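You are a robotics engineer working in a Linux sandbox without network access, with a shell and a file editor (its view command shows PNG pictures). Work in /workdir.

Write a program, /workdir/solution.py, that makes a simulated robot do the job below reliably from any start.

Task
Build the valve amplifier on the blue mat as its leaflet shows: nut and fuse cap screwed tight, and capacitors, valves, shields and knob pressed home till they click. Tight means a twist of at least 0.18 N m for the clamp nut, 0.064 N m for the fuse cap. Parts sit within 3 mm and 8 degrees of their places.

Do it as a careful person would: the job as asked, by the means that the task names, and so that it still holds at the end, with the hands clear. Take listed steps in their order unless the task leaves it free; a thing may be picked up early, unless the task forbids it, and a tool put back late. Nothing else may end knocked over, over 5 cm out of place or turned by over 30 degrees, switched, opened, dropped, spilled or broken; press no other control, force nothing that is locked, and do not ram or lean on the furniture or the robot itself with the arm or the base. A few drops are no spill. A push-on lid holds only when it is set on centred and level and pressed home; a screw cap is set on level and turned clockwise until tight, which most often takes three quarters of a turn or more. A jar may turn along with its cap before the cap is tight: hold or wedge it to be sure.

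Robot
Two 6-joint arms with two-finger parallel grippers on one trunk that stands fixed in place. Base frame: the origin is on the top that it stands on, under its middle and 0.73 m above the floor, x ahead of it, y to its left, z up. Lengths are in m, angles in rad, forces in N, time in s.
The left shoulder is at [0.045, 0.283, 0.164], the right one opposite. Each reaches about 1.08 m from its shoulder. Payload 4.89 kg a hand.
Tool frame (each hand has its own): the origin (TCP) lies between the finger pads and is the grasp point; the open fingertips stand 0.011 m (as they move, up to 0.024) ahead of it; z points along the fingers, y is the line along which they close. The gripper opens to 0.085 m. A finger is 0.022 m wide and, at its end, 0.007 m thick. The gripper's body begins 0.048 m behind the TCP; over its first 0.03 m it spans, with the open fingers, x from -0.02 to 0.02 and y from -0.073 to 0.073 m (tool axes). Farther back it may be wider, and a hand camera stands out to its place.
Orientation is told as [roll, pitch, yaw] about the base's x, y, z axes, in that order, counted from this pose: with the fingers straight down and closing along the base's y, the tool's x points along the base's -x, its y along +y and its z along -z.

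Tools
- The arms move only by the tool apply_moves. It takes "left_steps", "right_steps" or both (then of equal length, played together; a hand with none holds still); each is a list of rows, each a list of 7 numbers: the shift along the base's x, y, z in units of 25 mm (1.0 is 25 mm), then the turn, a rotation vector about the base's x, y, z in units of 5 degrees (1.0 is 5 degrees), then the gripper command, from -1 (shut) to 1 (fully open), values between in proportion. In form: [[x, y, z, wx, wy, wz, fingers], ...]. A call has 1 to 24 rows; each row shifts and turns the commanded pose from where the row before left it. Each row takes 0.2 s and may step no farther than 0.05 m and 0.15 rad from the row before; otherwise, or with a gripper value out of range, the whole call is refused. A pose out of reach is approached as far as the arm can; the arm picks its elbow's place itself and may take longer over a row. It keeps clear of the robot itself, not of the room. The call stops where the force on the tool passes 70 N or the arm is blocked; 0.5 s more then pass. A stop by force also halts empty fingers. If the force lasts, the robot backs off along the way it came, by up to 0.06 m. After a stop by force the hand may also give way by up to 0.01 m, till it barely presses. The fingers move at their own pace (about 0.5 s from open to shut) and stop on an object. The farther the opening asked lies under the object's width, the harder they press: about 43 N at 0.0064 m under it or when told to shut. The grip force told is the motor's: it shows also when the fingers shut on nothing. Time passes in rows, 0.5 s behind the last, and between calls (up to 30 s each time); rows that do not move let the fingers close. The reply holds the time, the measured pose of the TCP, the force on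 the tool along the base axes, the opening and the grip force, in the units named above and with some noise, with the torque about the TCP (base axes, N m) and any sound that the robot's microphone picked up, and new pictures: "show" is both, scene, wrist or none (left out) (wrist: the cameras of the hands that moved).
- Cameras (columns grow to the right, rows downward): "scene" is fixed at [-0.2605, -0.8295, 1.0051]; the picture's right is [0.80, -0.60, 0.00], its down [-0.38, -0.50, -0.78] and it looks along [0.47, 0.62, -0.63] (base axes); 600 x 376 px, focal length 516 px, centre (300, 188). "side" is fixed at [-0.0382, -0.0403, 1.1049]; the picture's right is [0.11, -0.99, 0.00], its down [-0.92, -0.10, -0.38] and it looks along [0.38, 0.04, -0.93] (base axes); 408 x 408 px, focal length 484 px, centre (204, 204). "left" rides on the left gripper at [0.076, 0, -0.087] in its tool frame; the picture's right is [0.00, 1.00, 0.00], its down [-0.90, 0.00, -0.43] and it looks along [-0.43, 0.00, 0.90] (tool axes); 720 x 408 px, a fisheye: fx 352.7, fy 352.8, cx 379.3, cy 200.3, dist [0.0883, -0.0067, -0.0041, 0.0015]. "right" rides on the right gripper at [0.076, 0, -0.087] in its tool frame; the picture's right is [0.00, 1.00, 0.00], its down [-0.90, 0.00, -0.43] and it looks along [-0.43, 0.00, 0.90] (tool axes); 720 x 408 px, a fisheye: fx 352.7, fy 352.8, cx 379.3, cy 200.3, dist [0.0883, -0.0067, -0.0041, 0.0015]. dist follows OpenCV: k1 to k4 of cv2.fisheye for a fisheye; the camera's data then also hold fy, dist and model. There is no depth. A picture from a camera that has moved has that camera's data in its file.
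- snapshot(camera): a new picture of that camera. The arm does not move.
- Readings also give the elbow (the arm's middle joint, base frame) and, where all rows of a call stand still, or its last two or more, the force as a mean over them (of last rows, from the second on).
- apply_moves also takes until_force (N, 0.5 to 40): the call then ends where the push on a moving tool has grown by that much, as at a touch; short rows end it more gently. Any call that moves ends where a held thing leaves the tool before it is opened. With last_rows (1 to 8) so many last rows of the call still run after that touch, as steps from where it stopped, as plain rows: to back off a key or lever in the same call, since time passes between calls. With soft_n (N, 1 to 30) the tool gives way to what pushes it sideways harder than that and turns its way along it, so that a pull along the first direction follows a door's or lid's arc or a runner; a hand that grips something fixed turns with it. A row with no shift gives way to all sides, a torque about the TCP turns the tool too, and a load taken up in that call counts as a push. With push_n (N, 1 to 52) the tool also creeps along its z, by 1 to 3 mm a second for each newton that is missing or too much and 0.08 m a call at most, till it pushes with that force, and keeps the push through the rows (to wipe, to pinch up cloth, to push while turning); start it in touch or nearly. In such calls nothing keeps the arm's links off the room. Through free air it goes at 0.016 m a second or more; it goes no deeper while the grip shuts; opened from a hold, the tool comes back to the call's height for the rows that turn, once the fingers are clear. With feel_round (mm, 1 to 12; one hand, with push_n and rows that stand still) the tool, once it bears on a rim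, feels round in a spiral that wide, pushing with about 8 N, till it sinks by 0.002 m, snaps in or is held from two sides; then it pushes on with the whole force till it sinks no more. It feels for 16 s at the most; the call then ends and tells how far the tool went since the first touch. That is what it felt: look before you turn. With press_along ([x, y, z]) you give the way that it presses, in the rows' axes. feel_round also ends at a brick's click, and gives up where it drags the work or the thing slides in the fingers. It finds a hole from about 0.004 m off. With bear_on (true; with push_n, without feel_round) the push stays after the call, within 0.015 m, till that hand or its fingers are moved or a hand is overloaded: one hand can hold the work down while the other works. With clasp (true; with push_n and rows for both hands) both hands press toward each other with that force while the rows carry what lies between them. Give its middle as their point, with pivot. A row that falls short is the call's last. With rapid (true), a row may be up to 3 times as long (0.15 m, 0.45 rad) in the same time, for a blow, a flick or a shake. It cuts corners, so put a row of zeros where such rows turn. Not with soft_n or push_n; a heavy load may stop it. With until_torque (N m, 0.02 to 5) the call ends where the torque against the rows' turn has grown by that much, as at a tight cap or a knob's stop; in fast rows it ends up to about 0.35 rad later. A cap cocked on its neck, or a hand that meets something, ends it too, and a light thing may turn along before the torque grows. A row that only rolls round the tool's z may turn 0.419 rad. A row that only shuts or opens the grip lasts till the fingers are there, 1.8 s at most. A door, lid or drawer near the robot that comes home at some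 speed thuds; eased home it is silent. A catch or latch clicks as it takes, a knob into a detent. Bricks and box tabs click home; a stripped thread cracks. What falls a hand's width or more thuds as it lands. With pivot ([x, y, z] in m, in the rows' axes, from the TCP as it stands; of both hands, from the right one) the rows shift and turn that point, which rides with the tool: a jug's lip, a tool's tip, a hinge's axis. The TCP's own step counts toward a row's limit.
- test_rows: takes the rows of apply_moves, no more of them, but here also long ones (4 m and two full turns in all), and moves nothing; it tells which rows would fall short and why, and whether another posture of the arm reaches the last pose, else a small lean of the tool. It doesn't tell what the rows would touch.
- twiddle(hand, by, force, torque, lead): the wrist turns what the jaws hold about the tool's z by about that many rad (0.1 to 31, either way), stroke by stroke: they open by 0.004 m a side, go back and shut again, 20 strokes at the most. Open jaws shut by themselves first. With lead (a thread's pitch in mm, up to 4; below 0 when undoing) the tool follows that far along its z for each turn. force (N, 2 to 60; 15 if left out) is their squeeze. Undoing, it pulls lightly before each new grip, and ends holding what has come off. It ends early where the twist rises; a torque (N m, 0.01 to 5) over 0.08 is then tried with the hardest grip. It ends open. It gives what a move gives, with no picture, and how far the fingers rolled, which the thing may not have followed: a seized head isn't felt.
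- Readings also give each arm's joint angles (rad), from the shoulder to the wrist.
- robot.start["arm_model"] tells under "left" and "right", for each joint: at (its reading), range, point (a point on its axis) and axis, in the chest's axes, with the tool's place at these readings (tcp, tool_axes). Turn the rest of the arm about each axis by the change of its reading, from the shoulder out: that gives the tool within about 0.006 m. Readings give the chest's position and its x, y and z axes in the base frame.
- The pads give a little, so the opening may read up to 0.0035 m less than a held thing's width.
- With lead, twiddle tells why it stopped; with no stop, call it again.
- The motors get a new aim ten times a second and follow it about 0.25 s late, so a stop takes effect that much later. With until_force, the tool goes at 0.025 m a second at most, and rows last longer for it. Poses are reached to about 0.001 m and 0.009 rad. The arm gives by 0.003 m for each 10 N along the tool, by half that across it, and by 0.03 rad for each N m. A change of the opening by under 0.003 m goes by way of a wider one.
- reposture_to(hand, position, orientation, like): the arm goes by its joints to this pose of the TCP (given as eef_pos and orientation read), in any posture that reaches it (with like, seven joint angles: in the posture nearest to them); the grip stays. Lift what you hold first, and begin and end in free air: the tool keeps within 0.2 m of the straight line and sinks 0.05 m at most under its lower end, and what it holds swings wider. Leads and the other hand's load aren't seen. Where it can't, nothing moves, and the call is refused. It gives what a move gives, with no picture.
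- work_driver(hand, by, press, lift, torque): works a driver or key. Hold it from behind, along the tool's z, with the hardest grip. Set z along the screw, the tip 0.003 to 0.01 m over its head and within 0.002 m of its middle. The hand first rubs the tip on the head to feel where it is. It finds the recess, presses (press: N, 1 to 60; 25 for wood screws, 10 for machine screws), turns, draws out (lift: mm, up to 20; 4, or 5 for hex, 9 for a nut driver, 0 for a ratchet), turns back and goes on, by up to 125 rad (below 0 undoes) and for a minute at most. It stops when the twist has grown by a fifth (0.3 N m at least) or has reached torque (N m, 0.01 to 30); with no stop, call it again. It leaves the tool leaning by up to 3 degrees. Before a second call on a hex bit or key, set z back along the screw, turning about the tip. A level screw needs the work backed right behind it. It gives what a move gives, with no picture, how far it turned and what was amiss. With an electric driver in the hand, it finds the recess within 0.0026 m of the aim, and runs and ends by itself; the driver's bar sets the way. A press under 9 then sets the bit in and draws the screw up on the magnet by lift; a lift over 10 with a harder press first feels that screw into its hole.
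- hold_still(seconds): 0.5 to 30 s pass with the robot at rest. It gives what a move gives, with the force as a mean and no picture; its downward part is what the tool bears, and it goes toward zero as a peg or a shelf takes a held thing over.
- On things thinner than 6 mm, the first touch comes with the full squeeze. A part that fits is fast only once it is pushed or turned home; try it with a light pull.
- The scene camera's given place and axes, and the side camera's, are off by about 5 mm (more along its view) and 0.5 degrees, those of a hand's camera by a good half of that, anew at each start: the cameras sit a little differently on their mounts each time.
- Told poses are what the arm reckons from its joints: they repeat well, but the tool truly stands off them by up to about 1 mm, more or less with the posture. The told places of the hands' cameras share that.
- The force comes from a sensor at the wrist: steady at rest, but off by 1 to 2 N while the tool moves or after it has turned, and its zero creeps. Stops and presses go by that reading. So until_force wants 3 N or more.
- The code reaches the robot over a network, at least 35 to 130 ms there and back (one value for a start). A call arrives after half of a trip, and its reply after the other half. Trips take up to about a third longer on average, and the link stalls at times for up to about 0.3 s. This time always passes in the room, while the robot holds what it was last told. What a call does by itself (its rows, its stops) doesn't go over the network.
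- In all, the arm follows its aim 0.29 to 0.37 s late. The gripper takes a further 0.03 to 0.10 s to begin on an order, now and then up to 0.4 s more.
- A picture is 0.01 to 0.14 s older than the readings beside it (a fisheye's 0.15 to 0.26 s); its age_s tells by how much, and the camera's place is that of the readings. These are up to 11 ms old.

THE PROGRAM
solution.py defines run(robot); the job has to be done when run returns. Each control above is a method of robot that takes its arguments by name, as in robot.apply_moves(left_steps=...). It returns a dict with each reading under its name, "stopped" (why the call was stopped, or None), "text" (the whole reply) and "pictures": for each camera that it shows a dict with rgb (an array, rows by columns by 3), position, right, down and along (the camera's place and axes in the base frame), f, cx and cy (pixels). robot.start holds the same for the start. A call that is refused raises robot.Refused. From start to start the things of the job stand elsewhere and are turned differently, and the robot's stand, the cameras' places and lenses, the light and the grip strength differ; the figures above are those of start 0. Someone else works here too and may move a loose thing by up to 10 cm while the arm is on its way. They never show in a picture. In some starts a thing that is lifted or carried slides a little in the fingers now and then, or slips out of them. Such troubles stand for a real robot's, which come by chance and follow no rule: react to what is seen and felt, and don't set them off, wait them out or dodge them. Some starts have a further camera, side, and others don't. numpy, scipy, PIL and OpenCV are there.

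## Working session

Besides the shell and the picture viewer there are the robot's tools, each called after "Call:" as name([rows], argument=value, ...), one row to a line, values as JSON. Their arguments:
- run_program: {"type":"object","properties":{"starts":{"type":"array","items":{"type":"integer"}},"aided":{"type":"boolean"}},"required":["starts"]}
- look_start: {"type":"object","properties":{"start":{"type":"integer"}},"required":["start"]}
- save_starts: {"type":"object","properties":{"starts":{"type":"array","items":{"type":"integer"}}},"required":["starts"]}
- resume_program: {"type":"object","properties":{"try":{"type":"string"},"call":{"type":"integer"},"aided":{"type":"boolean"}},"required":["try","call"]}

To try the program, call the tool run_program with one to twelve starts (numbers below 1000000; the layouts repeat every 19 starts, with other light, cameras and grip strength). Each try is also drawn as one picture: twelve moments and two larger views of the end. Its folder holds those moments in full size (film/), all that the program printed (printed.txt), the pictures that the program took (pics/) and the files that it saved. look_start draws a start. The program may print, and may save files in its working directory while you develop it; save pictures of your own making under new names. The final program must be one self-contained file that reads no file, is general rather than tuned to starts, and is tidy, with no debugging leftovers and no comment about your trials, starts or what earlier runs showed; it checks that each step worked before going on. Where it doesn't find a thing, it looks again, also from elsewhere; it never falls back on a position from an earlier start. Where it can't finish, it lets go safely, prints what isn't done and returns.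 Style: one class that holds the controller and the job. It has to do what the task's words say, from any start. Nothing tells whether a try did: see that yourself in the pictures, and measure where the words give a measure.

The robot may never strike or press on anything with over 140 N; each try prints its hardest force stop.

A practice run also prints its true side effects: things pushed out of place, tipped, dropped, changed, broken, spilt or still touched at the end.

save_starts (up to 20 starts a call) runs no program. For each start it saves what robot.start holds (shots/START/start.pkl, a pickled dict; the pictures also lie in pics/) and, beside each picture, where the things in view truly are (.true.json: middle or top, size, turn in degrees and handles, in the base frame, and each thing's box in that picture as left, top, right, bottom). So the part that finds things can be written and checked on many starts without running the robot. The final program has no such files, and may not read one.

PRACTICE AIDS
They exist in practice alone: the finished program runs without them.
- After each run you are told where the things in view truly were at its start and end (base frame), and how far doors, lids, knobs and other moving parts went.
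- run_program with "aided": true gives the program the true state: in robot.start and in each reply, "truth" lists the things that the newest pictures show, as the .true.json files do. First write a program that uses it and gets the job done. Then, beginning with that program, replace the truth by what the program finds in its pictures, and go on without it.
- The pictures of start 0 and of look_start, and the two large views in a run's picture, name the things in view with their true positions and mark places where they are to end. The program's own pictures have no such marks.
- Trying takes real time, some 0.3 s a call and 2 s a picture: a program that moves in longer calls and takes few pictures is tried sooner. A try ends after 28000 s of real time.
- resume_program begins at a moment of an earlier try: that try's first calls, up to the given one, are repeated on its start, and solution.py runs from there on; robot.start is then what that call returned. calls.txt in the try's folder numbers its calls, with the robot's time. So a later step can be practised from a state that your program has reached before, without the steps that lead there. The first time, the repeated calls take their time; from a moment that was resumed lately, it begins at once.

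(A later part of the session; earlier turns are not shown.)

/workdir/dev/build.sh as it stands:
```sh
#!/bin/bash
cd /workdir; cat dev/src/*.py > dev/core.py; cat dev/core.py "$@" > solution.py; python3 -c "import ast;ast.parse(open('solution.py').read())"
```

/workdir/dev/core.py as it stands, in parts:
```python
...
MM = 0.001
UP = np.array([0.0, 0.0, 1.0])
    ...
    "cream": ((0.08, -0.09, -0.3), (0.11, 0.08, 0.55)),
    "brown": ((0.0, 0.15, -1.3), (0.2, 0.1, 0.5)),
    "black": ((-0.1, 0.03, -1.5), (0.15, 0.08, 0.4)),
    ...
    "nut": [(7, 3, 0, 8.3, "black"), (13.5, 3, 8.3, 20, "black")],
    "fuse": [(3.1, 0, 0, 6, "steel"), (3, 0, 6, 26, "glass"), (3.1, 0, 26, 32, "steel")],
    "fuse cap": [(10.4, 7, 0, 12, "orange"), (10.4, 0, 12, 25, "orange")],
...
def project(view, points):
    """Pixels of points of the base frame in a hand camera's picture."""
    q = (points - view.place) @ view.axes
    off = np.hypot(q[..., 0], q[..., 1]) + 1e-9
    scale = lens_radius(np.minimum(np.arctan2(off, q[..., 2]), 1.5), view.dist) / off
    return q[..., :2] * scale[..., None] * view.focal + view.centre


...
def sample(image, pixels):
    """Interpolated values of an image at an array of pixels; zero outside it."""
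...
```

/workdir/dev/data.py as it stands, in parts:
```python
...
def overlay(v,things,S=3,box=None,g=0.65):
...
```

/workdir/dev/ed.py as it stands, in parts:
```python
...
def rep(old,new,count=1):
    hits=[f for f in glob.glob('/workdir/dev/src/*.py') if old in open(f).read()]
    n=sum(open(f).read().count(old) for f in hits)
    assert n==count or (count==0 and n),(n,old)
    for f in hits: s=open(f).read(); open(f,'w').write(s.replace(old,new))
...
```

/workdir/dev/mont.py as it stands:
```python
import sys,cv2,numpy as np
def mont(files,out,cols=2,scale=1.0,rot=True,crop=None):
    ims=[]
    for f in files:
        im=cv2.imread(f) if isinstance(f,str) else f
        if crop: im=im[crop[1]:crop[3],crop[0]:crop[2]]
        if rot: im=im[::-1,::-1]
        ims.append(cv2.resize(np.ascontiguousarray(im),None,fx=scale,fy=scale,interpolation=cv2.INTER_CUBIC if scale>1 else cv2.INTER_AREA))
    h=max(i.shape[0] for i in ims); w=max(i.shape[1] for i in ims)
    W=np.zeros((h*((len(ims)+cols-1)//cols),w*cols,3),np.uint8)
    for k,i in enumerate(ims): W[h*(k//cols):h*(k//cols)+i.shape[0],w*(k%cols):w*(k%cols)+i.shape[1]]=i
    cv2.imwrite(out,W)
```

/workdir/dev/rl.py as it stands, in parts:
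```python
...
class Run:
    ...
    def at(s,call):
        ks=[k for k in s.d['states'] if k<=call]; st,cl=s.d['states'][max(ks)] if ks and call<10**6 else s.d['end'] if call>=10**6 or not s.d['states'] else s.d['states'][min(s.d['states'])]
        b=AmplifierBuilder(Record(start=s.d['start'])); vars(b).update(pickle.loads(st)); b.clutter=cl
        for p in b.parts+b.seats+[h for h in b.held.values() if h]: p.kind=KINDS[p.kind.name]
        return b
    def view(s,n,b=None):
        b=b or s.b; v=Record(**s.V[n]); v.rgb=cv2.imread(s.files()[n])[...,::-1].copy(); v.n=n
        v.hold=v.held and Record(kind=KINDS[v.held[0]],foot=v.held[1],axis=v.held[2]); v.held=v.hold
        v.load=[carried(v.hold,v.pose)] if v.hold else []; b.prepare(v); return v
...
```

```bash
cd /workdir; cat dev/src/50_handle.py dev/src/60_job.py
```

```text
    # ------------------------------------------------------------------ taking and setting down

    def plan(self, hand, hold, target, margin, but=None, rise=0.0, worst=9.0):
        """The least risky way for a hand to have a part at a target's pose, with the fingers this much wider.

        It comes from a hover pose above all loose things, by way of a standoff back along the tool.
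        Gives None if no way is less risky than the worst.
        """
        across = all_round(target.axis, 36)
        poses = pose_holding(hold, target, across[np.abs(across[:, 2]) < 0.55])
        opening = min(width_of(hold) + margin, FULL_OPENING)
        spheres, load = hand_spheres(opening), part_spheres(hold)
        over_ground = lowest(poses, hand_spheres(width_of(hold))) - part_spheres(target)[:, 2].min()
        poses = poses[(tool_axes(poses)[:, 2, 2] < -0.3) & (over_ground > 0.0005) & self.posture(hand, poses).allowed
                      & ((self.room_gap(placed(poses, spheres)) - spheres[:, 3]).min(1) > 0.006)
                      & (self.hand_clearance(poses, spheres, but) > max(0.0012, 0.004 / worst))]
        if not len(poses):
            return None
        back = max(fingertip(opening) - load[:, 2].min() + 0.04, rise)
        standoffs = poses - np.pad(back * tool_axes(poses)[:, :, 2], ((0, 0), (0, 3)))
        hovers = standoffs.copy()
        hovers[:, 2] += np.maximum(LOOSE_TOP + 0.015 - lowest(standoffs, np.concatenate([spheres, load])), 0)
        ways = np.concatenate([np.linspace(poses, standoffs, 6), np.linspace(hovers, standoffs, 3, False)])
        room = self.hand_clearance(ways.reshape(-1, 6), spheres, but).reshape(len(ways), -1).min(0)
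        clutter = (self.clutter.query(placed(poses, spheres), distance_upper_bound=0.06)[0] - spheres[:, 3]).min(1)
        posture = self.posture(hand, hovers)
        risks = (np.where(room > 0.0012, 0.004 / np.clip(room, 0.001, 0.016), 99)
                 + 0.6 * np.clip(1 - clutter / 0.015, 0, 1) + 1.5 * np.abs(tool_axes(poses)[:, 2, 1])
                 + 0.02 * posture.roll ** 2 + np.maximum(0.8 - posture.bend, 0))
        for failed in self.failures:
            unlike = (wrap(poses - failed.pose) / [0.03, 0.03, 0.03, 0.4, 0.4, 0.6]) ** 2
            risks += (1.0 if failed.hand == hand else 0.3) * np.exp(-unlike.sum(1))
        best = None
        for k, swing in sorted(itertools.product(range(len(poses)), SWINGS), key=lambda o: risks[o[0]] + 0.2 * o[1]):
            if risks[k] + 0.2 * swing + 0.11 > worst:
                break
            gap = self.body_clearance(hand, ways[::2, k], spheres, self.park_pose(OTHER[hand], swing)).min()
            risk = risks[k] + 0.2 * swing + (0.008 / np.clip(gap, 0.001, 0.025)) ** 2
            if gap > 0.006 and risk < worst:
                worst = risk
                best = Record(hand=hand, hold=hold, pose=poses[k], standoff=standoffs[k], hover=hovers[k],
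                              across=tool_axes(poses[k]) @ cross_axis(hold), opening=opening, swing=swing, risk=risk)
        return best

    def stack_top(self, seat):
        """How far the things on a seat's axis reach above the foot of its part."""
        stack = [mounted(self.chassis, other) for other in self.chassis.fixtures if other[1:3] == seat.fixture[1:3]]
        return max(other.foot[2] + other.kind.height for other in stack) - self.place_of(seat).foot[2]

    def plan_fitting(self, hand, hold, seat):
        return self.plan(hand, hold, self.place_of(seat), 0.01, rise=self.stack_top(seat) + 0.03)

    def plan_grasp(self, part, seat=None, worst=12.0):
        """The best hand, hold and way to take a part; None if there is none.

        The plan is direct if the part can go from that hold straight to the seat.
        """
        straight, options, onward = side_hold(part.kind), [], []
        for hand in HANDS:
            fitting = seat and self.plan_fitting(hand, straight, seat)
            if fitting:
                onward.append(fitting.risk)
                options += [(fitting.risk, straight, hand)] if part.axis[2] > np.cos(0.045) else []
        detour = 0.8 + min(onward, default=0.0)
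        options += [(detour + cost, hold, hand) for cost, hold in detour_holds(part) for hand in HANDS]
        best, least = None, worst + detour
        for (cost, hold, hand), (margin, tightness) in itertools.product(options, ((0.014, 0.0), (0.006, 0.5))):
            cost += tightness + 0.1 * (self.parked[hand] is not None)
            plan = self.plan(hand, hold, part, margin, part, worst=least - cost) if cost + 0.35 < least else None
            if plan:
                best, least = plan, plan.risk + cost
                best.direct, best.trouble = hold is straight, least - detour
        return best

    def approach(self, plan):
        """Brings a hand to a plan's standoff; tells whether it got there."""
        if self.make_room(plan.hand, plan.swing) and self.travel(plan.hand, plan.hover):
            if not self.glide(plan.hand, plan.standoff, 0.005, until_force=5):
                return True
            self.glide(plan.hand, plan.hover)
        self.failures.append(plan)
        return False

    def withdraw(self, plan):
        """Draws a hand back along the tool, and lifts it above the loose things."""
        self.glide(plan.hand, shifted(self.aimed[plan.hand], (plan.standoff - plan.pose)[:3]), 0.012)
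        self.glide(plan.hand, shifted(self.aimed[plan.hand], (plan.hover - plan.standoff)[:3]))

    def still_holds(self, hand):
        """Whether a hand has its part; forgets a part that is gone."""
        if not self.grips(hand):
            self.held[hand] = None
        return self.held[hand] is not None

    def pick_up(self, part, plan):
        """Looks closely at a part and lifts it; tells whether it did."""
        if not self.make_room(plan.hand, plan.swing):
            self.failures.append(plan)
            return False
        hand, roll, axis = plan.hand, self.posture(plan.hand, plan.pose[None]).roll[0], part.axis
        views = self.look_at(hand, middle_of(part), plan.pose[5] + np.copysign(1.6, roll), 0.2)
        self.asked[hand] = plan.opening
        if not self.approach(plan):
            return False
        there = self.locate(views + [self.snap(hand)], part)
        self.fuse_in_rack &= there or part.kind.name != "fuse"
        pose, back = pose_holding(plan.hold, part, plan.across), (plan.standoff - plan.pose)[:3]
        room = self.hand_clearance(np.linspace(pose, shifted(pose, back), 6), hand_spheres(plan.opening), part).min()
        if not there or part.axis @ axis < (0.999 if plan.direct else 0.98) or room < 0.0005:
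            self.glide(hand, plan.hover)
            return False
        self.glide(hand, shifted(pose, back + 0.025 * tool_axes(pose)[:, 2]), 0.012)
        if not self.glide(hand, pose, 0.004, until_force=4) or np.linalg.norm((self.pose(hand) - pose)[:3]) < 0.002:
            self.grip(hand, part, plan)
        self.withdraw(plan)
        if not self.still_holds(hand):
            self.failures.append(plan)
        return self.still_holds(hand)

    def grip(self, hand, part, plan):
        """Shuts the fingers on a part, and opens them again if what they meet has not its width."""
        self.set_opening(hand, 0.0)
        self.fuse_in_rack &= part.kind.name != "fuse"
        self.forget(part)
        if abs(self.opening(hand) - width_of(plan.hold)) < 0.0035:
            self.held[hand] = gripped(part, self.pose(hand))
        else:
            self.set_opening(hand, max(plan.opening, self.opening(hand) + 0.006))

    def free_poses(self, kind, axes, near):
        """Poses with one of these axes in which a part would rest level, free and in easy reach; the best first."""
        places = self.on_ground(level_grid((0.15, -0.33), (0.5, 0.46), 0.02, 0.0)).reshape(-1, 3)
        options = []
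        for axis in axes:
            part = Record(kind=kind, foot=resting_foot(kind, np.zeros(3), axis), axis=axis)
            spread = part_spheres(part)[:, :3] * [1, 1, 0]
            under = self.on_ground(places[:, None] + spread + 0.008 * unit(spread))
            room = np.minimum.reduce([self.things_gap(under + 0.01 * UP), self.room_gap(under),
                                      self.clutter.query(under)[0] + 0.015,
                                      (under - self.mat.foot) @ self.mat.axes[:, 1] + MAT_HALF[1] + 0.01]
                                     + [level_distance(under, self.arm_base(hand)) - 0.2 for hand in HANDS]).min(1)
            merit = 6 * np.minimum(room, 0.05) - level_distance(places, near)
            usable = (np.ptp(under[..., 2], axis=1) == 0) & (places[:, 2] < 0.005) & (room > 0.008)
            options += [(value, moved(part, place)) for value, place in zip(merit[usable], places[usable])]
        return [part for _, part in sorted(options, key=lambda option: -option[0])]

    def plan_rest(self, hand):
        """A way to stand the held part up on a free place, or else to lay it where it can be taken better."""
        hold, near = self.held[hand], self.pose(hand)[:3]
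        standing = self.free_poses(hold.kind, [UP], near)[:120:3]
        lying = self.free_poses(hold.kind, leaning([90], 8), near)[:300:3]
        for parts, worst, regrasp in ((standing, 0.9, None), (standing, 2.5, None), (lying, 0.9, 1.8),
                                      (lying, 2.5, 2.7), (lying, 4.0, None)):
            for part in parts:
                plan = self.plan(hand, hold, part, 0.014, worst=worst)
                if plan and (regrasp is None or self.plan_grasp(part, worst=regrasp)):
                    return plan, part
        return None, None

    def set_down(self, hand):
        """Sets the held part down on a free place; gives the part as it rests there, if that is known."""
        for _ in range(4):
            plan, part = self.plan_rest(hand) if self.still_holds(hand) else (None, None)
            if plan is None:
                break
            if not self.approach(plan):
                continue
            if not self.glide(hand, shifted(plan.pose, 0.008 * UP), 0.004, until_force=4):
                self.glide(hand, shifted(plan.pose, -0.008 * UP), 0.001, until_force=3)
            if self.still_holds(hand) and np.linalg.norm((self.pose(hand) - plan.pose)[:3]) < 0.016:
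                self.parts.append(part)
                self.let_go(plan)
                return part
            self.failures += [plan] * 3
            self.withdraw(plan)
        if self.still_holds(hand):
            self.lower_and_open(hand)
        return None

    def lower_and_open(self, hand):
        """Lowers a part over a free place, whichever way it is held, and lets go when it touches."""
        for part in self.free_poses(self.held[hand].kind, [UP], self.pose(hand)[:3])[:30:3]:
            above = np.append(part.foot + 0.17 * UP, self.aimed[hand][3:])
            if self.make_room(hand) and self.travel(hand, above):
                self.glide(hand, shifted(above, -0.16 * UP), 0.003, until_force=3)
                self.held[hand] = None
                self.set_opening(hand, self.opening(hand) + 0.014)
                self.glide(hand, above, 0.012)
                return

    def let_go(self, plan):
        self.held[plan.hand] = None
        self.set_opening(plan.hand, plan.opening)
        self.withdraw(plan)

    def move_aside(self, part):
        """Moves a part to a free place; tells whether it did."""
        plan = self.plan_grasp(part)
        return plan is not None and self.pick_up(part, plan) and self.set_down(plan.hand) is not None

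    def clear_around(self, part):
        """If it is its neighbours that keep a part from being taken, moves one away; tells whether it did."""
        gaps = [(part_gap(part_spheres(other)[:, :3], part).min(), other) for other in self.parts if other is not part]
        cleared = copy.copy(self)
        cleared.parts = [other for gap, other in gaps if gap > 0.05]
        return cleared.plan_grasp(part) is not None and any(
            gap <= 0.05 and self.move_aside(other) for gap, other in sorted(gaps, key=lambda pair: pair[0]))

    def fetch(self, part, seat):
        """Takes a part, by way of the bench until it can go to its seat; gives the hand that has it, or None."""
        for _ in range(8):
            if not self.is_known(part) or any(self.held.values()):
                break
            plan = self.plan_grasp(part, seat)
            if plan is None:
                if not self.clear_around(part):
                    break
            elif self.pick_up(part, plan):
                if plan.direct:
                    return plan.hand
                part = self.set_down(plan.hand)
        return None

    # ------------------------------------------------------------------ fitting

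    def to_go(self, hand, target):
        """How far the held part's foot is above its place."""
        return (carried(self.held[hand], self.pose(hand)).foot - target.foot) @ target.axis

    def feel_in(self, hand, target, push):
        """Feels round for the hole and presses the part in; tells whether it sank, and eases off if not."""
        sank = self.stay(hand, 2, push_n=push, feel_round=3, press_along=(-target.axis).tolist())
        if not sank:
            self.glide(hand, shifted(self.aimed[hand], push * ARM_GIVE * target.axis))
        return sank

    def rest(self, hand, seat, target):
        """Lowers a part onto its place; tells whether it is down."""
        for _ in range(2):
            self.glide(hand, shifted(self.aimed[hand], -(self.to_go(hand, target) + 0.008) * target.axis), 0.0012,
                       until_force=3)
            if self.to_go(hand, target) < 0.003:
                break
            self.feel_in(hand, target, 7)
        return -0.005 < self.to_go(hand, target) < 0.007

    def click(self, hand, seat, target):
        """Presses a part home; tells whether it clicked."""
        if "snap" not in self.heard:
            self.feel_in(hand, target, 14)
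        if "snap" not in self.heard and self.to_go(hand, target) < seat.rim - 0.002:
            self.glide(hand, shifted(self.aimed[hand], -0.009 * target.axis), 0.0006, until_force=19)
        if "snap" not in self.heard and self.to_go(hand, target) < 0.002:
            self.silent_seats.add(seat.fixture)
        return self.heard.rfind("snap") > self.heard.rfind("pop")

    def free_roll(self, hand, pose):
        """How far the open hand can roll from a pose, anticlockwise and clockwise."""
        spheres, roll, limits = hand_spheres(self.asked[hand]), self.posture(hand, pose[None]).roll[0], []
        for way in (1, -1):
            angles = way * np.arange(0, max(STROKE_ROLL - way * roll, 0.01), 0.1)
            poses = rolled(pose, angles)
            clear = (self.body_clearance(hand, poses, spheres) > 0.006) & (self.hand_clearance(poses, spheres) > 0.001)
            limits.append(angles[np.cumprod(clear[1:]).sum()])
        return limits

    def screw(self, hand, seat, target):
        """Sets a part on its thread and screws it down; tells whether it is tight."""
        if not self.feel_in(hand, target, 6) or self.to_go(hand, target) > seat.rim - 0.0012:
            return False
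        home = carried(self.held[hand], self.pose(hand)).foot - self.to_go(hand, target) * target.axis
        self.held[hand] = side_hold(seat.kind)
        square = pose_holding(self.held[hand], Record(foot=home, axis=target.axis), tool_axes(self.pose(hand))[:, 1])
        for to_go in (THREADS[seat.kind.name].length, 0.0):
            self.set_opening(hand, 2 * seat.kind.radius + 0.01)
            if self.run_down(hand, square, to_go, THREADS[seat.kind.name].twist):
                return True
            self.set_opening(hand, 0.0)
            if not self.glide(hand, shifted(self.aimed[hand], 0.012 * target.axis), 0.001, until_force=4):
                return False
        self.set_opening(hand, 2 * seat.kind.radius + 0.01)
        self.held[hand] = None
        return False

    def run_down(self, hand, square, to_go, twist):
        """Turns a part down its thread, stroke by stroke, to the pose square; tells whether it came tight."""
        up = -tool_axes(square)[:, 2]
        back, forth = self.free_roll(hand, shifted(square, 0.002 * up))
        stops = 0
        while to_go > -0.003 and back - forth > 0.15:
            self.wind_back(hand, shifted(square, max(to_go, 0.0) * up), back)
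            stopped = self.note(self.robot.twiddle(hand=hand, by=back - forth, torque=twist, lead=THREAD_PITCH / MM))
            self.aimed[hand] = self.pose(hand)
            to_go -= max(self.reading["fingers rolled"], 0.1) / (2 * np.pi) * THREAD_PITCH
            stops = stops + 1 if "twist" in str(stopped) else 0
            if stops > 1 and self.reading["fingers rolled"] < 0.5 and to_go < 0.0025:
                return True
            if stops > 4:
                break
        return False

    def wind_back(self, hand, pose, angle):
        """Rolls the open hand to where it stands this far anticlockwise of a pose."""
        now = np.diff(self.posture(hand, np.array([pose, self.aimed[hand]])).roll)[0]
        poses = rolled(pose, np.linspace(now, angle, int(abs(angle - now) / 0.14) + 2))
        self.follow(hand, np.vstack([self.aimed[hand], poses]))

    def mark(self, seat, done):
        seat.done = done
        self.chassis.fixtures = FIXTURES + [other.fixture for other in self.seats if other.done]

    def install(self, hand, seat):
        """Fits the held part to a seat and lets go; where that fails, lifts it off again."""
        plan = self.plan_fitting(hand, self.held[hand], seat)
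        if plan is None or not self.approach(plan) or not self.still_holds(hand):
            return
        view = self.snap(hand)
        if not self.check_chassis(view):
            self.survey()
            return
        target = self.place_of(seat)
        pose = pose_holding(self.held[hand], target, plan.across)
        self.heard = ""
        self.glide(hand, shifted(pose, (self.stack_top(seat) + 0.022) * target.axis), 0.01)
        self.glide(hand, shifted(pose, (seat.rim + 0.003) * target.axis), 0.002, until_force=3)
        fitted = self.still_holds(hand) and getattr(self, seat.fastening)(hand, seat, target)
        if fitted and self.still_holds(hand):
            self.let_go(plan)
            self.mark(seat, True)
        else:
            seat.misfits += 1
            self.withdraw(plan)

    def press_on(self, seat):
        """Presses on a fitted part with the fingertips; notes it as not done if it isn't there."""
        part, opening = self.place_of(seat), 0.023 * (seat.kind.name == "shield")
        hold = Record(kind=seat.kind, foot=(fingertip(opening) + seat.kind.height + 0.006) * UP, axis=-UP)
        plans = list(filter(None, (self.plan(hand, hold, part, opening - width_of(hold), rise=0.03) for hand in HANDS)))
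        for plan in sorted(plans, key=lambda plan: plan.risk + 0.3 * (self.parked[plan.hand] is not None)):
            self.asked[plan.hand] = opening
            if self.approach(plan):
                self.glide(plan.hand, plan.pose, 0.004, until_force=4)
                felt = self.glide(plan.hand, shifted(plan.pose, -0.016 * part.axis), 0.0008, until_force=12)
                self.mark(seat, bool(felt))
                self.withdraw(plan)
                self.set_opening(plan.hand, FULL_OPENING)
                return

    def mend_pops(self):
        """Where a part was heard to come loose, presses on the parts around until one clicks."""
        for _ in range(3):
            if not self.pops:
                return
            place, self.heard = self.pops.pop(), ""
            near = [(np.linalg.norm((self.place_of(seat).foot - place)[:2]), seat)
                    for seat in self.seats if seat.done and seat.fastening == "click"]
            for distance, seat in sorted(near, key=lambda pair: pair[0]):
                if distance < 0.1 and "snap" not in self.heard:
                    self.press_on(seat)

    # ------------------------------------------------------------------ the job

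    def next_seat(self, kind):
        return min(self.open_seats(kind), key=lambda seat: seat.misfits)

    def work_on(self, kind, attempt):
        """One attempt to fit a part of this kind.

        A shield clicks on only one of the sockets, and on neither if it is upside down, which does not show.
        """
        if self.missing(kind) > 0 or attempt % 3 == 2:
            self.survey(0.6 * ((attempt + 1) % 3 - 1))
        parts = [part for part in self.parts if part.kind is kind]
        hand = self.fetch(parts[attempt % len(parts)], self.next_seat(kind)) if parts else None
        if hand is None:
            return
        self.silent_seats = set()
        for _ in range(3):
            if self.still_holds(hand):
                self.install(hand, self.next_seat(kind))
            if self.held[hand] and kind.name == "shield" and len(self.silent_seats) == len(self.open_seats(kind)):
                self.held[hand] = upended(self.held[hand])
                break
        self.set_down(hand)
        if not self.still_holds(hand):
            self.mend_pops()

    def hemmed_in(self, part):
        """Whether a part will be much harder to take at its own step than it is while the chassis is bare."""
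        if box_gap(middle_of(part), *slab(self.chassis, CHASSIS_HALF, PLATE_TOP)) > 0.07 or part.kind.name == "fuse":
            return False
        earlier = list(itertools.takewhile(lambda seat: seat.kind is not part.kind, self.seats))
        later = copy.copy(self)
        later.chassis = Record(**dict(vars(self.chassis), fixtures=FIXTURES + [seat.fixture for seat in earlier]))
        later.parts = [other for other in self.parts if all(other.kind is not seat.kind for seat in earlier)]
        now, then = self.plan_grasp(part), later.plan_grasp(part)
        return then is None or (now is not None and now.trouble + 0.5 < then.trouble)

    def clear_chassis(self):
        """Moves those parts away from the chassis that the work on it would hem in."""
        for part in 2 * list(self.parts):
            if self.is_known(part) and not any(self.held.values()) and self.hemmed_in(part):
                self.move_aside(part)

    def build(self):
        """Works through the leaflet, always at the first step that is not done."""
        self.clear_chassis()
        attempts = dict.fromkeys(KINDS, 0)
        while not all(seat.done for seat in self.seats) and not any(self.held.values()):
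            kind = next(seat.kind for seat in self.seats if not seat.done)
            if attempts[kind.name] > 6:
                return
            wanted = self.wanted(kind)
            self.work_on(kind, attempts[kind.name])
            attempts[kind.name] += self.wanted(kind) >= wanted

    def run(self):
        try:
            if self.find_bench():
                self.build()
            else:
                print("The mat with the chassis was not found.")
        except self.robot.Refused as refusal:
            print("The robot refused a call:", refusal)
        for hand in HANDS:
            self.set_down(hand)
        for hand in 2 * HANDS:
            self.make_room(hand)
        undone = [seat.kind.name for seat in self.seats if not seat.done]
        print("Not fitted: " + ", ".join(undone) if undone else "The amplifier is built.")


def run(robot):
    AmplifierBuilder(robot).run()
```

```bash
cd /workdir; cat dev/rl.py dev/log.py dev/drop.py; cat dev/ed.py; ls runs; df -h /workdir | tail -1
```

```text
from data import *
def rundir(r): return sorted(glob.glob(f'/workdir/runs/{r}' if '_' in str(r) else f'/workdir/runs/*_start{r}'))[-1]
class Run:
    def __init__(s,r):
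        s.dir=[d for d in sorted(glob.glob(f'/workdir/runs/{r}' if '_' in str(r) else f'/workdir/runs/*_start{r}')) if os.path.exists(d+'/log.pkl')][-1]; s.d=pickle.load(open(s.dir+'/log.pkl','rb')); s.V=s.d['views']; s.b=s.at(10**6)
    def at(s,call):
        ks=[k for k in s.d['states'] if k<=call]; st,cl=s.d['states'][max(ks)] if ks and call<10**6 else s.d['end'] if call>=10**6 or not s.d['states'] else s.d['states'][min(s.d['states'])]
        b=AmplifierBuilder(Record(start=s.d['start'])); vars(b).update(pickle.loads(st)); b.clutter=cl
        for p in b.parts+b.seats+[h for h in b.held.values() if h]: p.kind=KINDS[p.kind.name]
        return b
    def view(s,n,b=None):
        b=b or s.b; v=Record(**s.V[n]); v.rgb=cv2.imread(s.files()[n])[...,::-1].copy(); v.n=n
        v.hold=v.held and Record(kind=KINDS[v.held[0]],foot=v.held[1],axis=v.held[2]); v.held=v.hold
        v.load=[carried(v.hold,v.pose)] if v.hold else []; b.prepare(v); return v
    def files(s):
        F=sorted((f for f in glob.glob(s.dir+'/pics/*.png') if '/000_' not in f),key=lambda f:int(os.path.basename(f).split('_')[0])); assert len(F)>=len(s.V),(len(F),len(s.V)); return F[len(F)-len(s.V):]
def parts_of(v): return [Record(kind=KINDS[n],foot=f,axis=a) for n,f,a in v.parts]


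import pickle, time, traceback
np.set_printoptions(precision=1, suppress=True, linewidth=200)
TRUE={'ring transformer':'transformer','clamp dish':'dish','clamp nut':'nut','cartridge fuse':'fuse','fuse cap':'fuse cap','can capacitor':'capacitor','small valve':'small valve','valve shield':'shield','large valve':'large valve','volume knob':'knob'}
LOG=open('log.txt','w'); VIEWS=[]; STATES={}; TRACE=[]
def lean_of(a): return np.degrees(np.arccos(np.clip(a[2],-1,1)))
def hs(h): return '(x%.1f z%.1f a%.1f)'%(1e3*h.foot[0],1e3*h.foot[2],np.degrees(np.arctan2(h.axis[0],-h.axis[2]))) if h else 'None'
class Spy:
    def __init__(s,r): s.r=r; s.start=r.start; s.Refused=r.Refused; s.n=0; s.truth=[]
    def __getattr__(s,name):
        def f(**k):
            r=getattr(s.r,name)(**k); s.n+=1; s.last=(name,{a:b for a,b in k.items() if 'steps' not in a and a not in('press_along','hand')}); s.hand=k.get('hand') or ('left' if 'left_steps' in k else 'right')
            s.truth=r.get('truth') or s.truth
            TRACE.append(dict(n=s.n,name=name,args=s.last[1],hand=s.hand,r={a:b for a,b in r.items() if a not in('pictures','text')}))
            return r
        return f
class L0(AmplifierBuilder):
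    def p(b,*a): print('%d %.0f'%(b.robot.n,b.reading['clock']),*a,file=LOG,flush=True)
    def true(b,part):
        T=[t for t in b.robot.truth if TRUE.get(t['name'])==part.kind.name]
        if not T: return 'notruth'
        t=min(T,key=lambda t:np.linalg.norm(middle_of(part)-t['centre'])); return 'err %s tilt %.0f/%s'%((middle_of(part)-t['centre'])*1e3,lean_of(part.axis),t['tilt'])
    def note(b,r):
        st=super(L0,b).note(r); h=b.robot.hand; name,k=b.robot.last
        if st or r.get('heard') or 'push_n' in k or name=='twiddle':
            s=(st or '').replace('the force on the tool changed by as much as was asked','FORCE').replace('it sank and bears again, or is held from two sides','SANK').replace('the twist at the wrist rose to the torque asked for','TORQUE').split('; the commanded')[0].split('hand): ')[-1]
            ex=' togo %.1f off %s'%(1e3*b.to_go(h,b.tg),1e3*(carried(b.held[h],b.pose(h)).foot-b.tg.foot)[:2]) if b.held[h] and getattr(b,'tg',None) else ' at %s'%(1e3*b.pose(h)[:3])
            if name=='twiddle': ex+=' roll %.2f rolled %s/%s T%.2f'%(r[h+'_joint angles'][6],r.get('fingers rolled'),r.get('strokes'),r[h+'_wrist_torque'][2])
            b.p('   ',' '.join('%s=%.3g'%i for i in k.items()),'->',s,ex,'F',np.array(r[h+'_wrist_force']),'w%.1f'%(1e3*b.opening(h)),('HEARD %s'%r['heard']) if r.get('heard') else '')
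        return st
    def state(b): return pickle.dumps({k:v for k,v in vars(b).items() if k not in('robot','reading','clutter')})
    def snap(b,h):
        v=super(L0,b).snap(h); v.n=len(VIEWS)
        VIEWS.append(dict({k:x for k,x in vars(v).items() if k.startswith('told') or k in('hand','pose','opening','idle_pose')},truth=b.robot.truth,call=b.robot.n,
            tag='/'.join(f.name for f in traceback.extract_stack() if f.name in('survey','pick_up','install','set_down','verify','find_bench','look_at','examine')),held=b.held[h] and (b.held[h].kind.name,b.held[h].foot,b.held[h].axis),
            mount=b.mount[h].copy(),white=b.white[h].copy(),parts=[(p.kind.name,p.foot,p.axis) for p in b.parts],chassis=b.chassis and (b.chassis.foot,b.chassis.axes,b.chassis.fixtures)))
        return v
    def travel(b,h,g):
        r=super(L0,b).travel(h,g)
        if not r: b.p('NOTRAVEL',h,np.round(b.aimed[h],2).tolist(),np.round(g,2).tolist())
        return r
    def survey(b,*a,**k):
        t=time.process_time(); r=super(L0,b).survey(*a,**k); b.p('SURVEY',r,'cpu %.0f'%(time.process_time()-t),'; '.join('%s %s %.0f s%.2f'%(p.kind.name,np.rint(p.foot[:2]*1e3).astype(int),lean_of(p.axis),getattr(p,'score',0)) for p in b.parts)); return r
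    def locate(b,views,part):
        t=time.process_time(); n=len(b.parts); f,a=part.foot,part.axis; r=super(L0,b).locate(views,part)
        b.p('  locate v',[v.n for v in views],'GONE' if not r else 'moved %s %.0fdeg s%.2f %s'%((part.foot-f)*1e3,np.degrees(np.arccos(min(part.axis@a,1))),part.score,b.true(part)),'NEW %s'%[(p.kind.name,p.foot*1e3) for p in b.parts[n:]] if len(b.parts)>n else ''); return r
    def check_chassis(b,v):
        o=b.chassis; r=super(L0,b).check_chassis(v); T=[t for t in b.robot.truth if 'chassis' in t['name']]
        b.p('  chassis v',v.n,r,'moved',(b.chassis.foot-o.foot)[:2]*1e3,'s%.2f'%outline_score([v],b.chassis),'err',T and (b.chassis.foot-T[0]['centre'])[:2]*1e3,'hold',v.load and b.true(v.load[0])); return r
    def examine(b,g):
        n=len(VIEWS); r=super(L0,b).examine(g); b.p('  examine v',n,len(VIEWS)-n,g.kind.name,g.foot*1e3,'%.0f s%.2f ->'%(lean_of(g.axis),g.score),r.foot*1e3,'s%.2f'%r.score,b.true(r)); return r
    def press_on(b,seat):
        b.tg=None; super(L0,b).press_on(seat); b.p('  PRESSED',seat.fixture,b.heard,seat.done)
    def follow(b,h,poses,**k):
        r=super(L0,b).follow(h,poses,**k); e=wrap(b.aimed[h]-poses[-1])*1e3
        if not r and 'push_n' not in k and (np.abs(e[:3]).max()>2.2 or np.abs(e[3:]).max()>15): b.p('    drift',h,e)
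        return r
    def pick_up(b,part,plan):
        b.tg=None; b.p('PICK',part.kind.name,part.foot*1e3,plan.hand,'direct' if plan.direct else 'DETOUR',hs(plan.hold),'risk %.1f'%plan.risk)
        r=super(L0,b).pick_up(part,plan); b.p('  picked' if r else '  PICKFAIL','w%.1f g%.0f'%(1e3*b.opening(plan.hand),b.reading[plan.hand+'_grip_force'])); return r
    def set_down(b,h):
        b.tg=None; had=b.held[h]; r=super(L0,b).set_down(h); had and b.p('  setdown',r.foot*1e3 if r else 'FAIL',r and r.axis); return r
    def install(b,h,seat):
        b.tg=mounted(b.chassis,seat.fixture); r=super(L0,b).install(h,seat); b.tg=None; b.p('  INSTALLED' if seat.done else '  MISFIT',seat.fixture); return r
    def work_on(b,*a):
        STATES[b.robot.n]=(b.state(),b.clutter); return super(L0,b).work_on(*a)
    def clear_chassis(b):
        STATES[b.robot.n]=(b.state(),b.clutter); return super(L0,b).clear_chassis()
L=L0
def run(robot):
    b=L(Spy(robot))
    try: b.run()
    except Exception: b.p('CRASH',traceback.format_exc()); print(traceback.format_exc()[-600:])
    pickle.dump(dict(trace=TRACE,views=VIEWS,states=STATES,end=(b.state(),b.clutter),start={k:v for k,v in robot.start.items() if k!='pictures'}),open('log.pkl','wb'))
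    print('cpu %.0f'%time.process_time())


class D(L):
    armed=None; phase=None
    def rows(b,h,poses):
        r=super().rows(h,poses)
        if getattr(b,'cut',None) is not None:
            for x in r[b.cut:]: x[6]=min(1,2*(b.opening(h)+0.008)/FULL_OPENING-1)
        return r
    def follow(b,h,poses,**k):
        names=[f.name for f in traceback.extract_stack()]
        ph=None
        if b.armed and b.grips(h) and 'install' in names and np.ptp(poses[:,:3],axis=0).max()>0.004:
            ph='travel' if 'travel' in names else 'descent' if 'approach' not in names else None
        if ph is None or ph!=b.armed: return super().follow(h,poses,**k)
        b.armed=None; n=len(poses)-1; i=int(b.rng.integers(min(1,n-1),min(n,22))); kind=b.held[h].kind; b.cut=i
        super().follow(h,poses[:i+4]); b.cut=None; b.stay(h,1); b.note(b.robot.hold_still(seconds=2.0))
        T=sorted([t for t in b.robot.truth if TRUE.get(t['name'])==kind.name],key=lambda t:np.linalg.norm((b.pose(h)[:3]-t['centre'])[:2]))
        b.p('DROP',kind.name,ph,'at',b.pose(h)[:3]*1e3,[(t['centre'],t['tilt']) for t in T])
        return 'the held thing left the tool'
    def build(b):
        b.rng=np.random.default_rng(int(abs(b.chassis.foot[0])*1e9)); b.clear_chassis()
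        needs={'transformer':['dish','nut'],'dish':['nut']}
        while not all(s.done for s in b.seats) and not any(b.held.values()) and b.reading['clock']<LIMIT:
            kind=next(s.kind for s in b.seats if not s.done); w=b.wanted(kind)
            b.armed=b.rng.choice(['travel','travel','travel','descent']) if b.rng.random()<CHANCE.get(kind.name,0.5) else None
            for a in range(4):
                b.work_on(kind,a)
                if b.wanted(kind)<w: break
            else:
                b.p('SKIP',kind.name); seat=b.next_seat(kind)
                b.seats=[s for s in b.seats if s is not seat and s.kind.name not in needs.get(kind.name,[])]
L=D
LIMIT=3000; CHANCE={'transformer':.8,'dish':.9,'nut':.9,'fuse':.9,'fuse cap':.9,'knob':.9}
import re,glob
def rep(old,new,count=1):
    hits=[f for f in glob.glob('/workdir/dev/src/*.py') if old in open(f).read()]
    n=sum(open(f).read().count(old) for f in hits)
    assert n==count or (count==0 and n),(n,old)
    for f in hits: s=open(f).read(); open(f,'w').write(s.replace(old,new))
def fn(name,new):
    """replace whole def (function or method) by new text ('' deletes)"""
    hit=0
    for f in glob.glob('/workdir/dev/src/*.py'):
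        L=open(f).read().split('\n')
        ind_new=len(new.lstrip('\n'))-len(new.lstrip()) if new.strip() else None
        for i,l in enumerate(L):
            m=re.match(r'( *)def '+name+r'\(',l)
            if m and len(m.group(1))<=4 and (ind_new is None or ind_new==len(m.group(1))):
                ind=len(m.group(1)); j=i+1
                while j<len(L) and (not L[j].strip() or len(L[j])-len(L[j].lstrip())>ind): j+=1
                if new.strip():
                    while not L[j-1].strip(): j-=1
                L[i:j]=new.strip('\n').split('\n') if new.strip() else []; open(f,'w').write('\n'.join(L)); hit+=1; break
    assert hit==1,(name,hit)
002_start0
003_start19
004_start0
005_start22
005_start23
005_start29
006_start20
006_start21
006_start24
006_start26
006_start27
006_start28
006_start31
006_start32
006_start34
006_start36
006_start37
006_start38
007_start38
008_start14
009_start12
009_start18
010_start18
011_start18
012_start12
013_start12
014_start14
015_start3
016_start39
016_start46
016_start50
017_start46
018_start46
019_start39
019_start46
019_start50
020_start57
020_start58
020_start59
020_start60
020_start61
020_start62
020_start63
020_start66
020_start68
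020_start72
020_start74
020_start75
021_start57
022_start61
022_start62
022_start64
022_start66
022_start67
022_start70
022_start72
022_start74
023_start76
023_start77
023_start78
023_start80
023_start82
023_start84
023_start87
023_start91
/dev/vda        252G  4.4G   77G   6% /
```

```bash
cd /workdir/dev; cat data.py | head -60; cat > u5.py <<'EOF'
from rl import *
# fuse standing in rack: crops + tint profile along the axis
ims=[]
for s in ['022_start62','022_start64','022_start66','022_start67','022_start70','022_start74','023_start76','023_start77','023_start78','023_start80']:
    R=Run(s); b=R.at(0); b.parts=[]
    for n,v in enumerate(R.V):
        if v['tag']=='pick_up' :
            T=[t for t in v['truth'] if t['name']=='cartridge fuse']
            if T and np.linalg.norm((v['pose'][:3]-T[0]['centre'])[:2])<0.01:
                for m in (n-1,n):
                    w=R.view(m,b); P=np.array(T[0]['centre'])
                    ims.append(overlay(w,[],3,(project(w,P),40)))
                    print(s,m,T[0].get('size'),np.round([sample(w.tint,project(w,(P+z*MM*UP)[None]))[0]-w.white for z in (0,5,13)],2).tolist())
                break
mont(ims,'/workdir/pics/a.png',7,rot=False)
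EOF
rm -f ../pics/a.png; OMP_NUM_THREADS=1 python3 u5.py
```

```text
import sys,glob,pickle,time,os; sys.path.insert(0,'/workdir/dev')
from mont import *
from core import *
def load(s):
    f=sorted(glob.glob(f'/workdir/runs/*_start{s}/data.pkl'))[-1]
    d=pickle.load(open(f,'rb')); d['views']=[Record(**v) for v in d['views']]
    if 'things' in d:
      for v in d['views']:
        for t in getattr(v,'truth',None) or []:
            if t['name'] in ['amplifier chassis','ring transformer','clamp dish','cartridge fuse','clamp nut','fuse cap','can capacitor','small valve','valve shield','large valve','volume knob'] and not any(u['name']==t['name'] and np.linalg.norm(np.subtract(u['centre'],t['centre']))<0.005 for u in d['things']): d['things'].append(t)
    return d
def bgr(rgb,g=0.65): return np.ascontiguousarray((255*(rgb[...,::-1]/255.)**g).astype('uint8'))
STARTS=[20,21,22,23,24,26,27,28,29,31,32,34,36,37,38]
def plane(view,o,u,v,ur,vr,res,grid=None,gamma=0.6):
    a=np.arange(ur[0],ur[1],res); b=np.arange(vr[1],vr[0],-res)
    P=np.array(o)+a[None,:,None]*np.array(u)+b[:,None,None]*np.array(v)
    uv=project(view,P).astype('f4'); im=bgr(cv2.remap(view.rgb,uv[...,0],uv[...,1],cv2.INTER_CUBIC),gamma)
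    if grid:
        ov=im.copy(); xs=np.arange(np.ceil(ur[0]/grid),ur[1]/grid)*grid; ys=np.arange(np.ceil(vr[0]/grid),vr[1]/grid)*grid
        for x in xs: i=int(round((x-ur[0])/res)); cv2.line(ov,(i,0),(i,len(b)),(0,255,0),1)
        for y in ys: i=int(round((vr[1]-y)/res)); cv2.line(ov,(0,i),(len(a),i),(0,255,0),1)
        im=cv2.addWeighted(im,.85,ov,.15,0)
        for x in xs: cv2.putText(im,'%d'%round(x*1000),(int((x-ur[0])/res)+1,len(b)-3),0,.33,(0,255,255))
        for y in ys: cv2.putText(im,'%d'%round(y*1000),(1,int((vr[1]-y)/res)-1),0,.33,(0,255,255))
    return im
np.set_printoptions(precision=2,suppress=True,linewidth=180)
def setup(s):
    d=load(s); b=AmplifierBuilder(Record(start=d['start']))
    for v in d['views']:
        if not hasattr(v,'told_focal'): v.idle_pose=b.park_pose(OTHER[v.hand],0.0); v.told_focal,v.told_centre,v.told_dist=v.focal,v.centre,np.array(v.dist)
        v.load=[]; b.prepare(v)
    return d,b,lambda *tags:[v for v in d['views'] if v.tag in tags]
def overlay(v,things,S=3,box=None,g=0.65):
    im=bgr(v.rgb,g); x0=y0=0
    if box is not None:
        c,r=box; x0,y0=int(c[0]-r),int(c[1]-r); im=cv2.warpAffine(im,np.float32([[1,0,-x0],[0,1,-y0]]),(2*r,2*r))
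    im=cv2.resize(im,None,fx=S,fy=S,interpolation=cv2.INTER_CUBIC)
    for t in things:
        px,n,l=traced(v,*outline(t,v.place))
        for p in px[l>0.3]: cv2.circle(im,tuple(np.rint(((p-[x0,y0])+.5)*S-.5).astype(int).tolist()),1,(0,255,0),-1)
    return im
TRUE={'ring transformer':'transformer','clamp dish':'dish','clamp nut':'nut','cartridge fuse':'fuse','fuse cap':'fuse cap','can capacitor':'capacitor','small valve':'small valve','valve shield':'shield','large valve':'large valve','volume knob':'knob'}
def calibrated(s,tags):
    d=load(s); b=AmplifierBuilder(Record(start=d['start'])); b.mount,b.white,b.chassis,b.mat=pickle.load(open('/workdir/dev/cal.pkl','rb'))[s]
    b.rack=pickle.load(open(f'/workdir/dev/scene{s}.pkl','rb'))[2]; vs=[v for v in d['views'] if v.tag in tags]
    for v in vs:
        if not hasattr(v,'told_focal'): v.idle_pose=b.park_pose(OTHER[v.hand],0.0); v.told_focal,v.told_centre,v.told_dist=v.focal,v.centre,np.array(v.dist)
        v.load=[]; b.prepare(v)
    return d,b,vs
def true_part(t): return Record(kind=KINDS[TRUE[t['name']]],foot=np.array([*t['centre'][:2],t['foot_top_z'][0]]),axis=UP)Traceback (most recent call last):
  File "/workdir/dev/u5.py", line 15, in <module>
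    mont(ims,'/workdir/pics/a.png',7,rot=False)
    ~~~~^^^^^^^^^^^^^^^^^^^^^^^^^^^^^^^^^^^^^^^
  File "/workdir/dev/mont.py", line 9, in mont
    h=max(i.shape[0] for i in ims); w=max(i.shape[1] for i in ims)
ValueError: max() iterable argument is empty
```

View /workdir/pics/a.png

```text
The path /workdir/pics/a.png does not exist. Please provide a valid path.
```

```bash
cd /workdir/dev; sed -i "s/if v\['tag'\]=='pick_up' :/if v['tag'].endswith('pick_up'):/" u5.py; rm -f ../pics/a.png; OMP_NUM_THREADS=1 python3 u5.py
```

```text
022_start62 30 [0.006, 0.006, 0.032] [[0.05, -0.03, -0.4], [0.03, -0.01, -0.18], [0.05, 0.05, -0.68]]
022_start62 31 [0.006, 0.006, 0.032] [[0.02, 0.01, -0.47], [0.03, 0.0, -0.47], [-0.02, 0.07, -0.68]]
022_start64 34 [0.006, 0.006, 0.032] [[0.02, -0.0, -0.18], [0.02, 0.0, -0.13], [0.01, 0.06, -0.42]]
022_start64 35 [0.006, 0.006, 0.032] [[0.01, 0.0, -0.43], [0.02, -0.0, -0.13], [0.01, 0.09, -0.64]]
022_start66 74 [0.006, 0.006, 0.032] [[0.04, -0.02, -0.17], [0.02, 0.0, -0.21], [0.02, 0.05, -0.36]]
022_start66 75 [0.006, 0.006, 0.032] [[-0.02, 0.03, -0.55], [0.0, 0.02, -0.26], [-0.02, 0.07, -0.62]]
022_start67 43 [0.006, 0.006, 0.032] [[0.04, -0.04, -0.4], [0.02, 0.0, -0.07], [-0.03, 0.02, 0.66]]
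022_start67 44 [0.006, 0.006, 0.032] [[0.02, -0.02, -0.26], [0.02, 0.01, 0.04], [-0.01, 0.05, -0.29]]
022_start70 30 [0.006, 0.006, 0.032] [[0.05, -0.05, -0.36], [0.04, -0.02, -0.28], [-0.0, 0.02, 0.14]]
022_start70 31 [0.006, 0.006, 0.032] [[0.02, -0.02, -0.36], [0.02, -0.02, 0.01], [-0.03, 0.04, -0.65]]
022_start74 32 [0.006, 0.006, 0.032] [[0.04, -0.02, -0.59], [0.03, 0.0, -0.3], [-0.01, 0.1, -1.34]]
022_start74 33 [0.006, 0.006, 0.032] [[0.01, -0.01, -0.41], [0.02, 0.0, -0.22], [-0.02, 0.07, -0.65]]
023_start76 68 [0.006, 0.006, 0.032] [[0.01, -0.03, 0.04], [0.02, 0.0, 0.18], [0.02, -0.02, -1.38]]
023_start76 69 [0.006, 0.006, 0.032] [[0.02, -0.02, -0.14], [0.01, -0.02, 0.11], [0.01, 0.01, -0.36]]
023_start77 83 [0.006, 0.006, 0.032] [[0.04, -0.04, -0.29], [0.02, -0.01, 0.1], [0.02, 0.03, -0.14]]
023_start77 84 [0.006, 0.006, 0.032] [[0.03, -0.02, -0.4], [0.02, -0.01, -0.02], [-0.02, 0.05, 0.01]]
023_start78 85 [0.006, 0.006, 0.032] [[0.03, -0.01, -0.3], [0.03, -0.02, -0.1], [-0.02, 0.01, 0.1]]
023_start78 86 [0.006, 0.006, 0.032] [[0.02, -0.02, -0.41], [0.01, -0.02, 0.06], [-0.03, 0.04, -0.4]]
023_start80 76 [0.006, 0.006, 0.032] [[0.02, -0.04, -0.33], [0.02, -0.01, -0.22], [0.01, 0.03, -0.36]]
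023_start80 77 [0.006, 0.006, 0.032] [[0.02, -0.04, -0.36], [0.02, 0.0, -0.1], [0.01, 0.02, -0.51]]
```

View /workdir/pics/a.png

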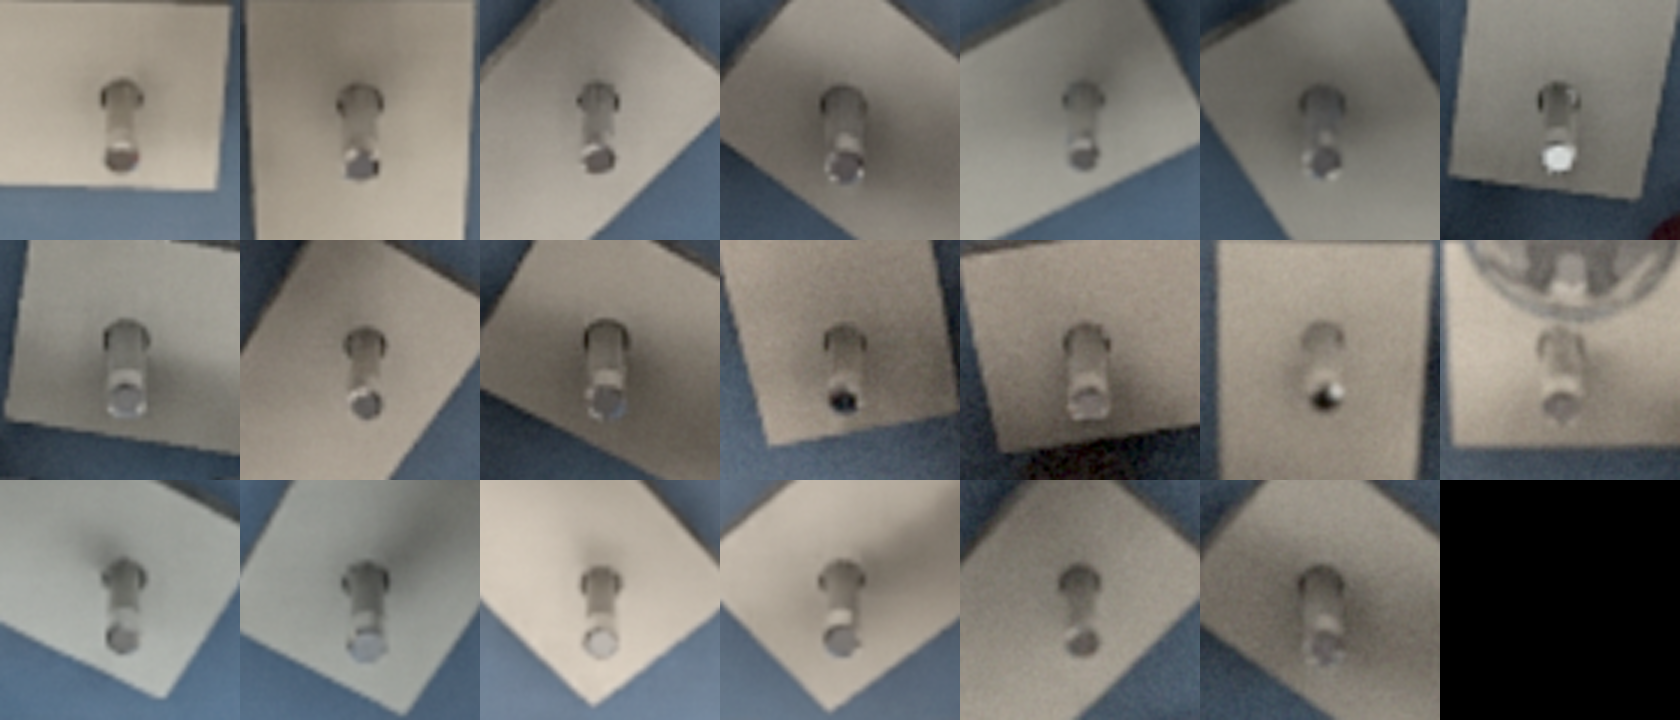

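```bash
cd /workdir/dev; python3 - <<'EOF'
from ed import *
rep('(3, 0, 6, 26, "glass")','(3.1, 0, 6, 26, "ceramic")')
rep('''    "brown": ((0.0''','''    "ceramic": ((0.0, -0.01, 0.05), (0.07, 0.06, 0.5)),
    "brown": ((0.0''')
EOF
cd ..; dev/build.sh dev/log.py; cd dev; rm -f ../pics/a.png; time OMP_NUM_THREADS=1 python3 u1.py 77:397:fuse 78:406:fuse 80:370:fuse 76:317:fuse 84:648:fuse
```

```text
77:397:fuse
  true [328.  -4.  63.] t0 last [ 0.33 -0.    0.13]
  0.34 0.25 0.25 0.25 0.25 0.24 0.30 *0.21 0.19 0.19 0.24 0.23 0.26 0.21
  refit [100, 101, 102] [-0.09 -0.01 -0.09] 0.36
78:406:fuse
  true [350.  32.  63.] t0 last [0.35 0.03 0.13]
  0.38 0.26 0.25 0.24 0.24 0.23 0.31 0.21 0.29 0.28 *0.16 0.31 0.25 0.25
  refit [114, 115, 116] [-0.52  0.53  0.  ] 0.20
80:370:fuse
  true [ 352. -112.   18.] t0 last [ 0.28 -0.1   0.15]
  0.39 0.28 0.27 0.35 0.30 0.22 0.21 0.19 0.27 0.27 0.27 0.26 0.30 0.30
  refit [98, 99, 100] [12.74 -6.57 -4.72] 0.30
76:317:fuse
  true [418. -93.   5.] t90 last [ 0.33 -0.06  0.15]
  0.31 0.27 0.25 0.24 0.31 0.29 0.27 0.27 0.26 0.26 0.27 0.26 0.06 0.22
  refit [84, 85, 86, 88, 89] [ 0.54  0.17 -0.03] 0.50
84:648:fuse
  true [320.  13.  60.] t135 last [0.31 0.   0.13]
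  *0.29 0.27 0.34 0.34 0.32 0.31 0.23 0.22 0.20 0.30 0.29 0.28 0.08
  refit [137, 139, 140, 141, 142, 154, 156] [ 0.62 -0.09  0.9 ] 0.48
real	2m55.229s
user	4m46.267s
sys	0m0.508s
```

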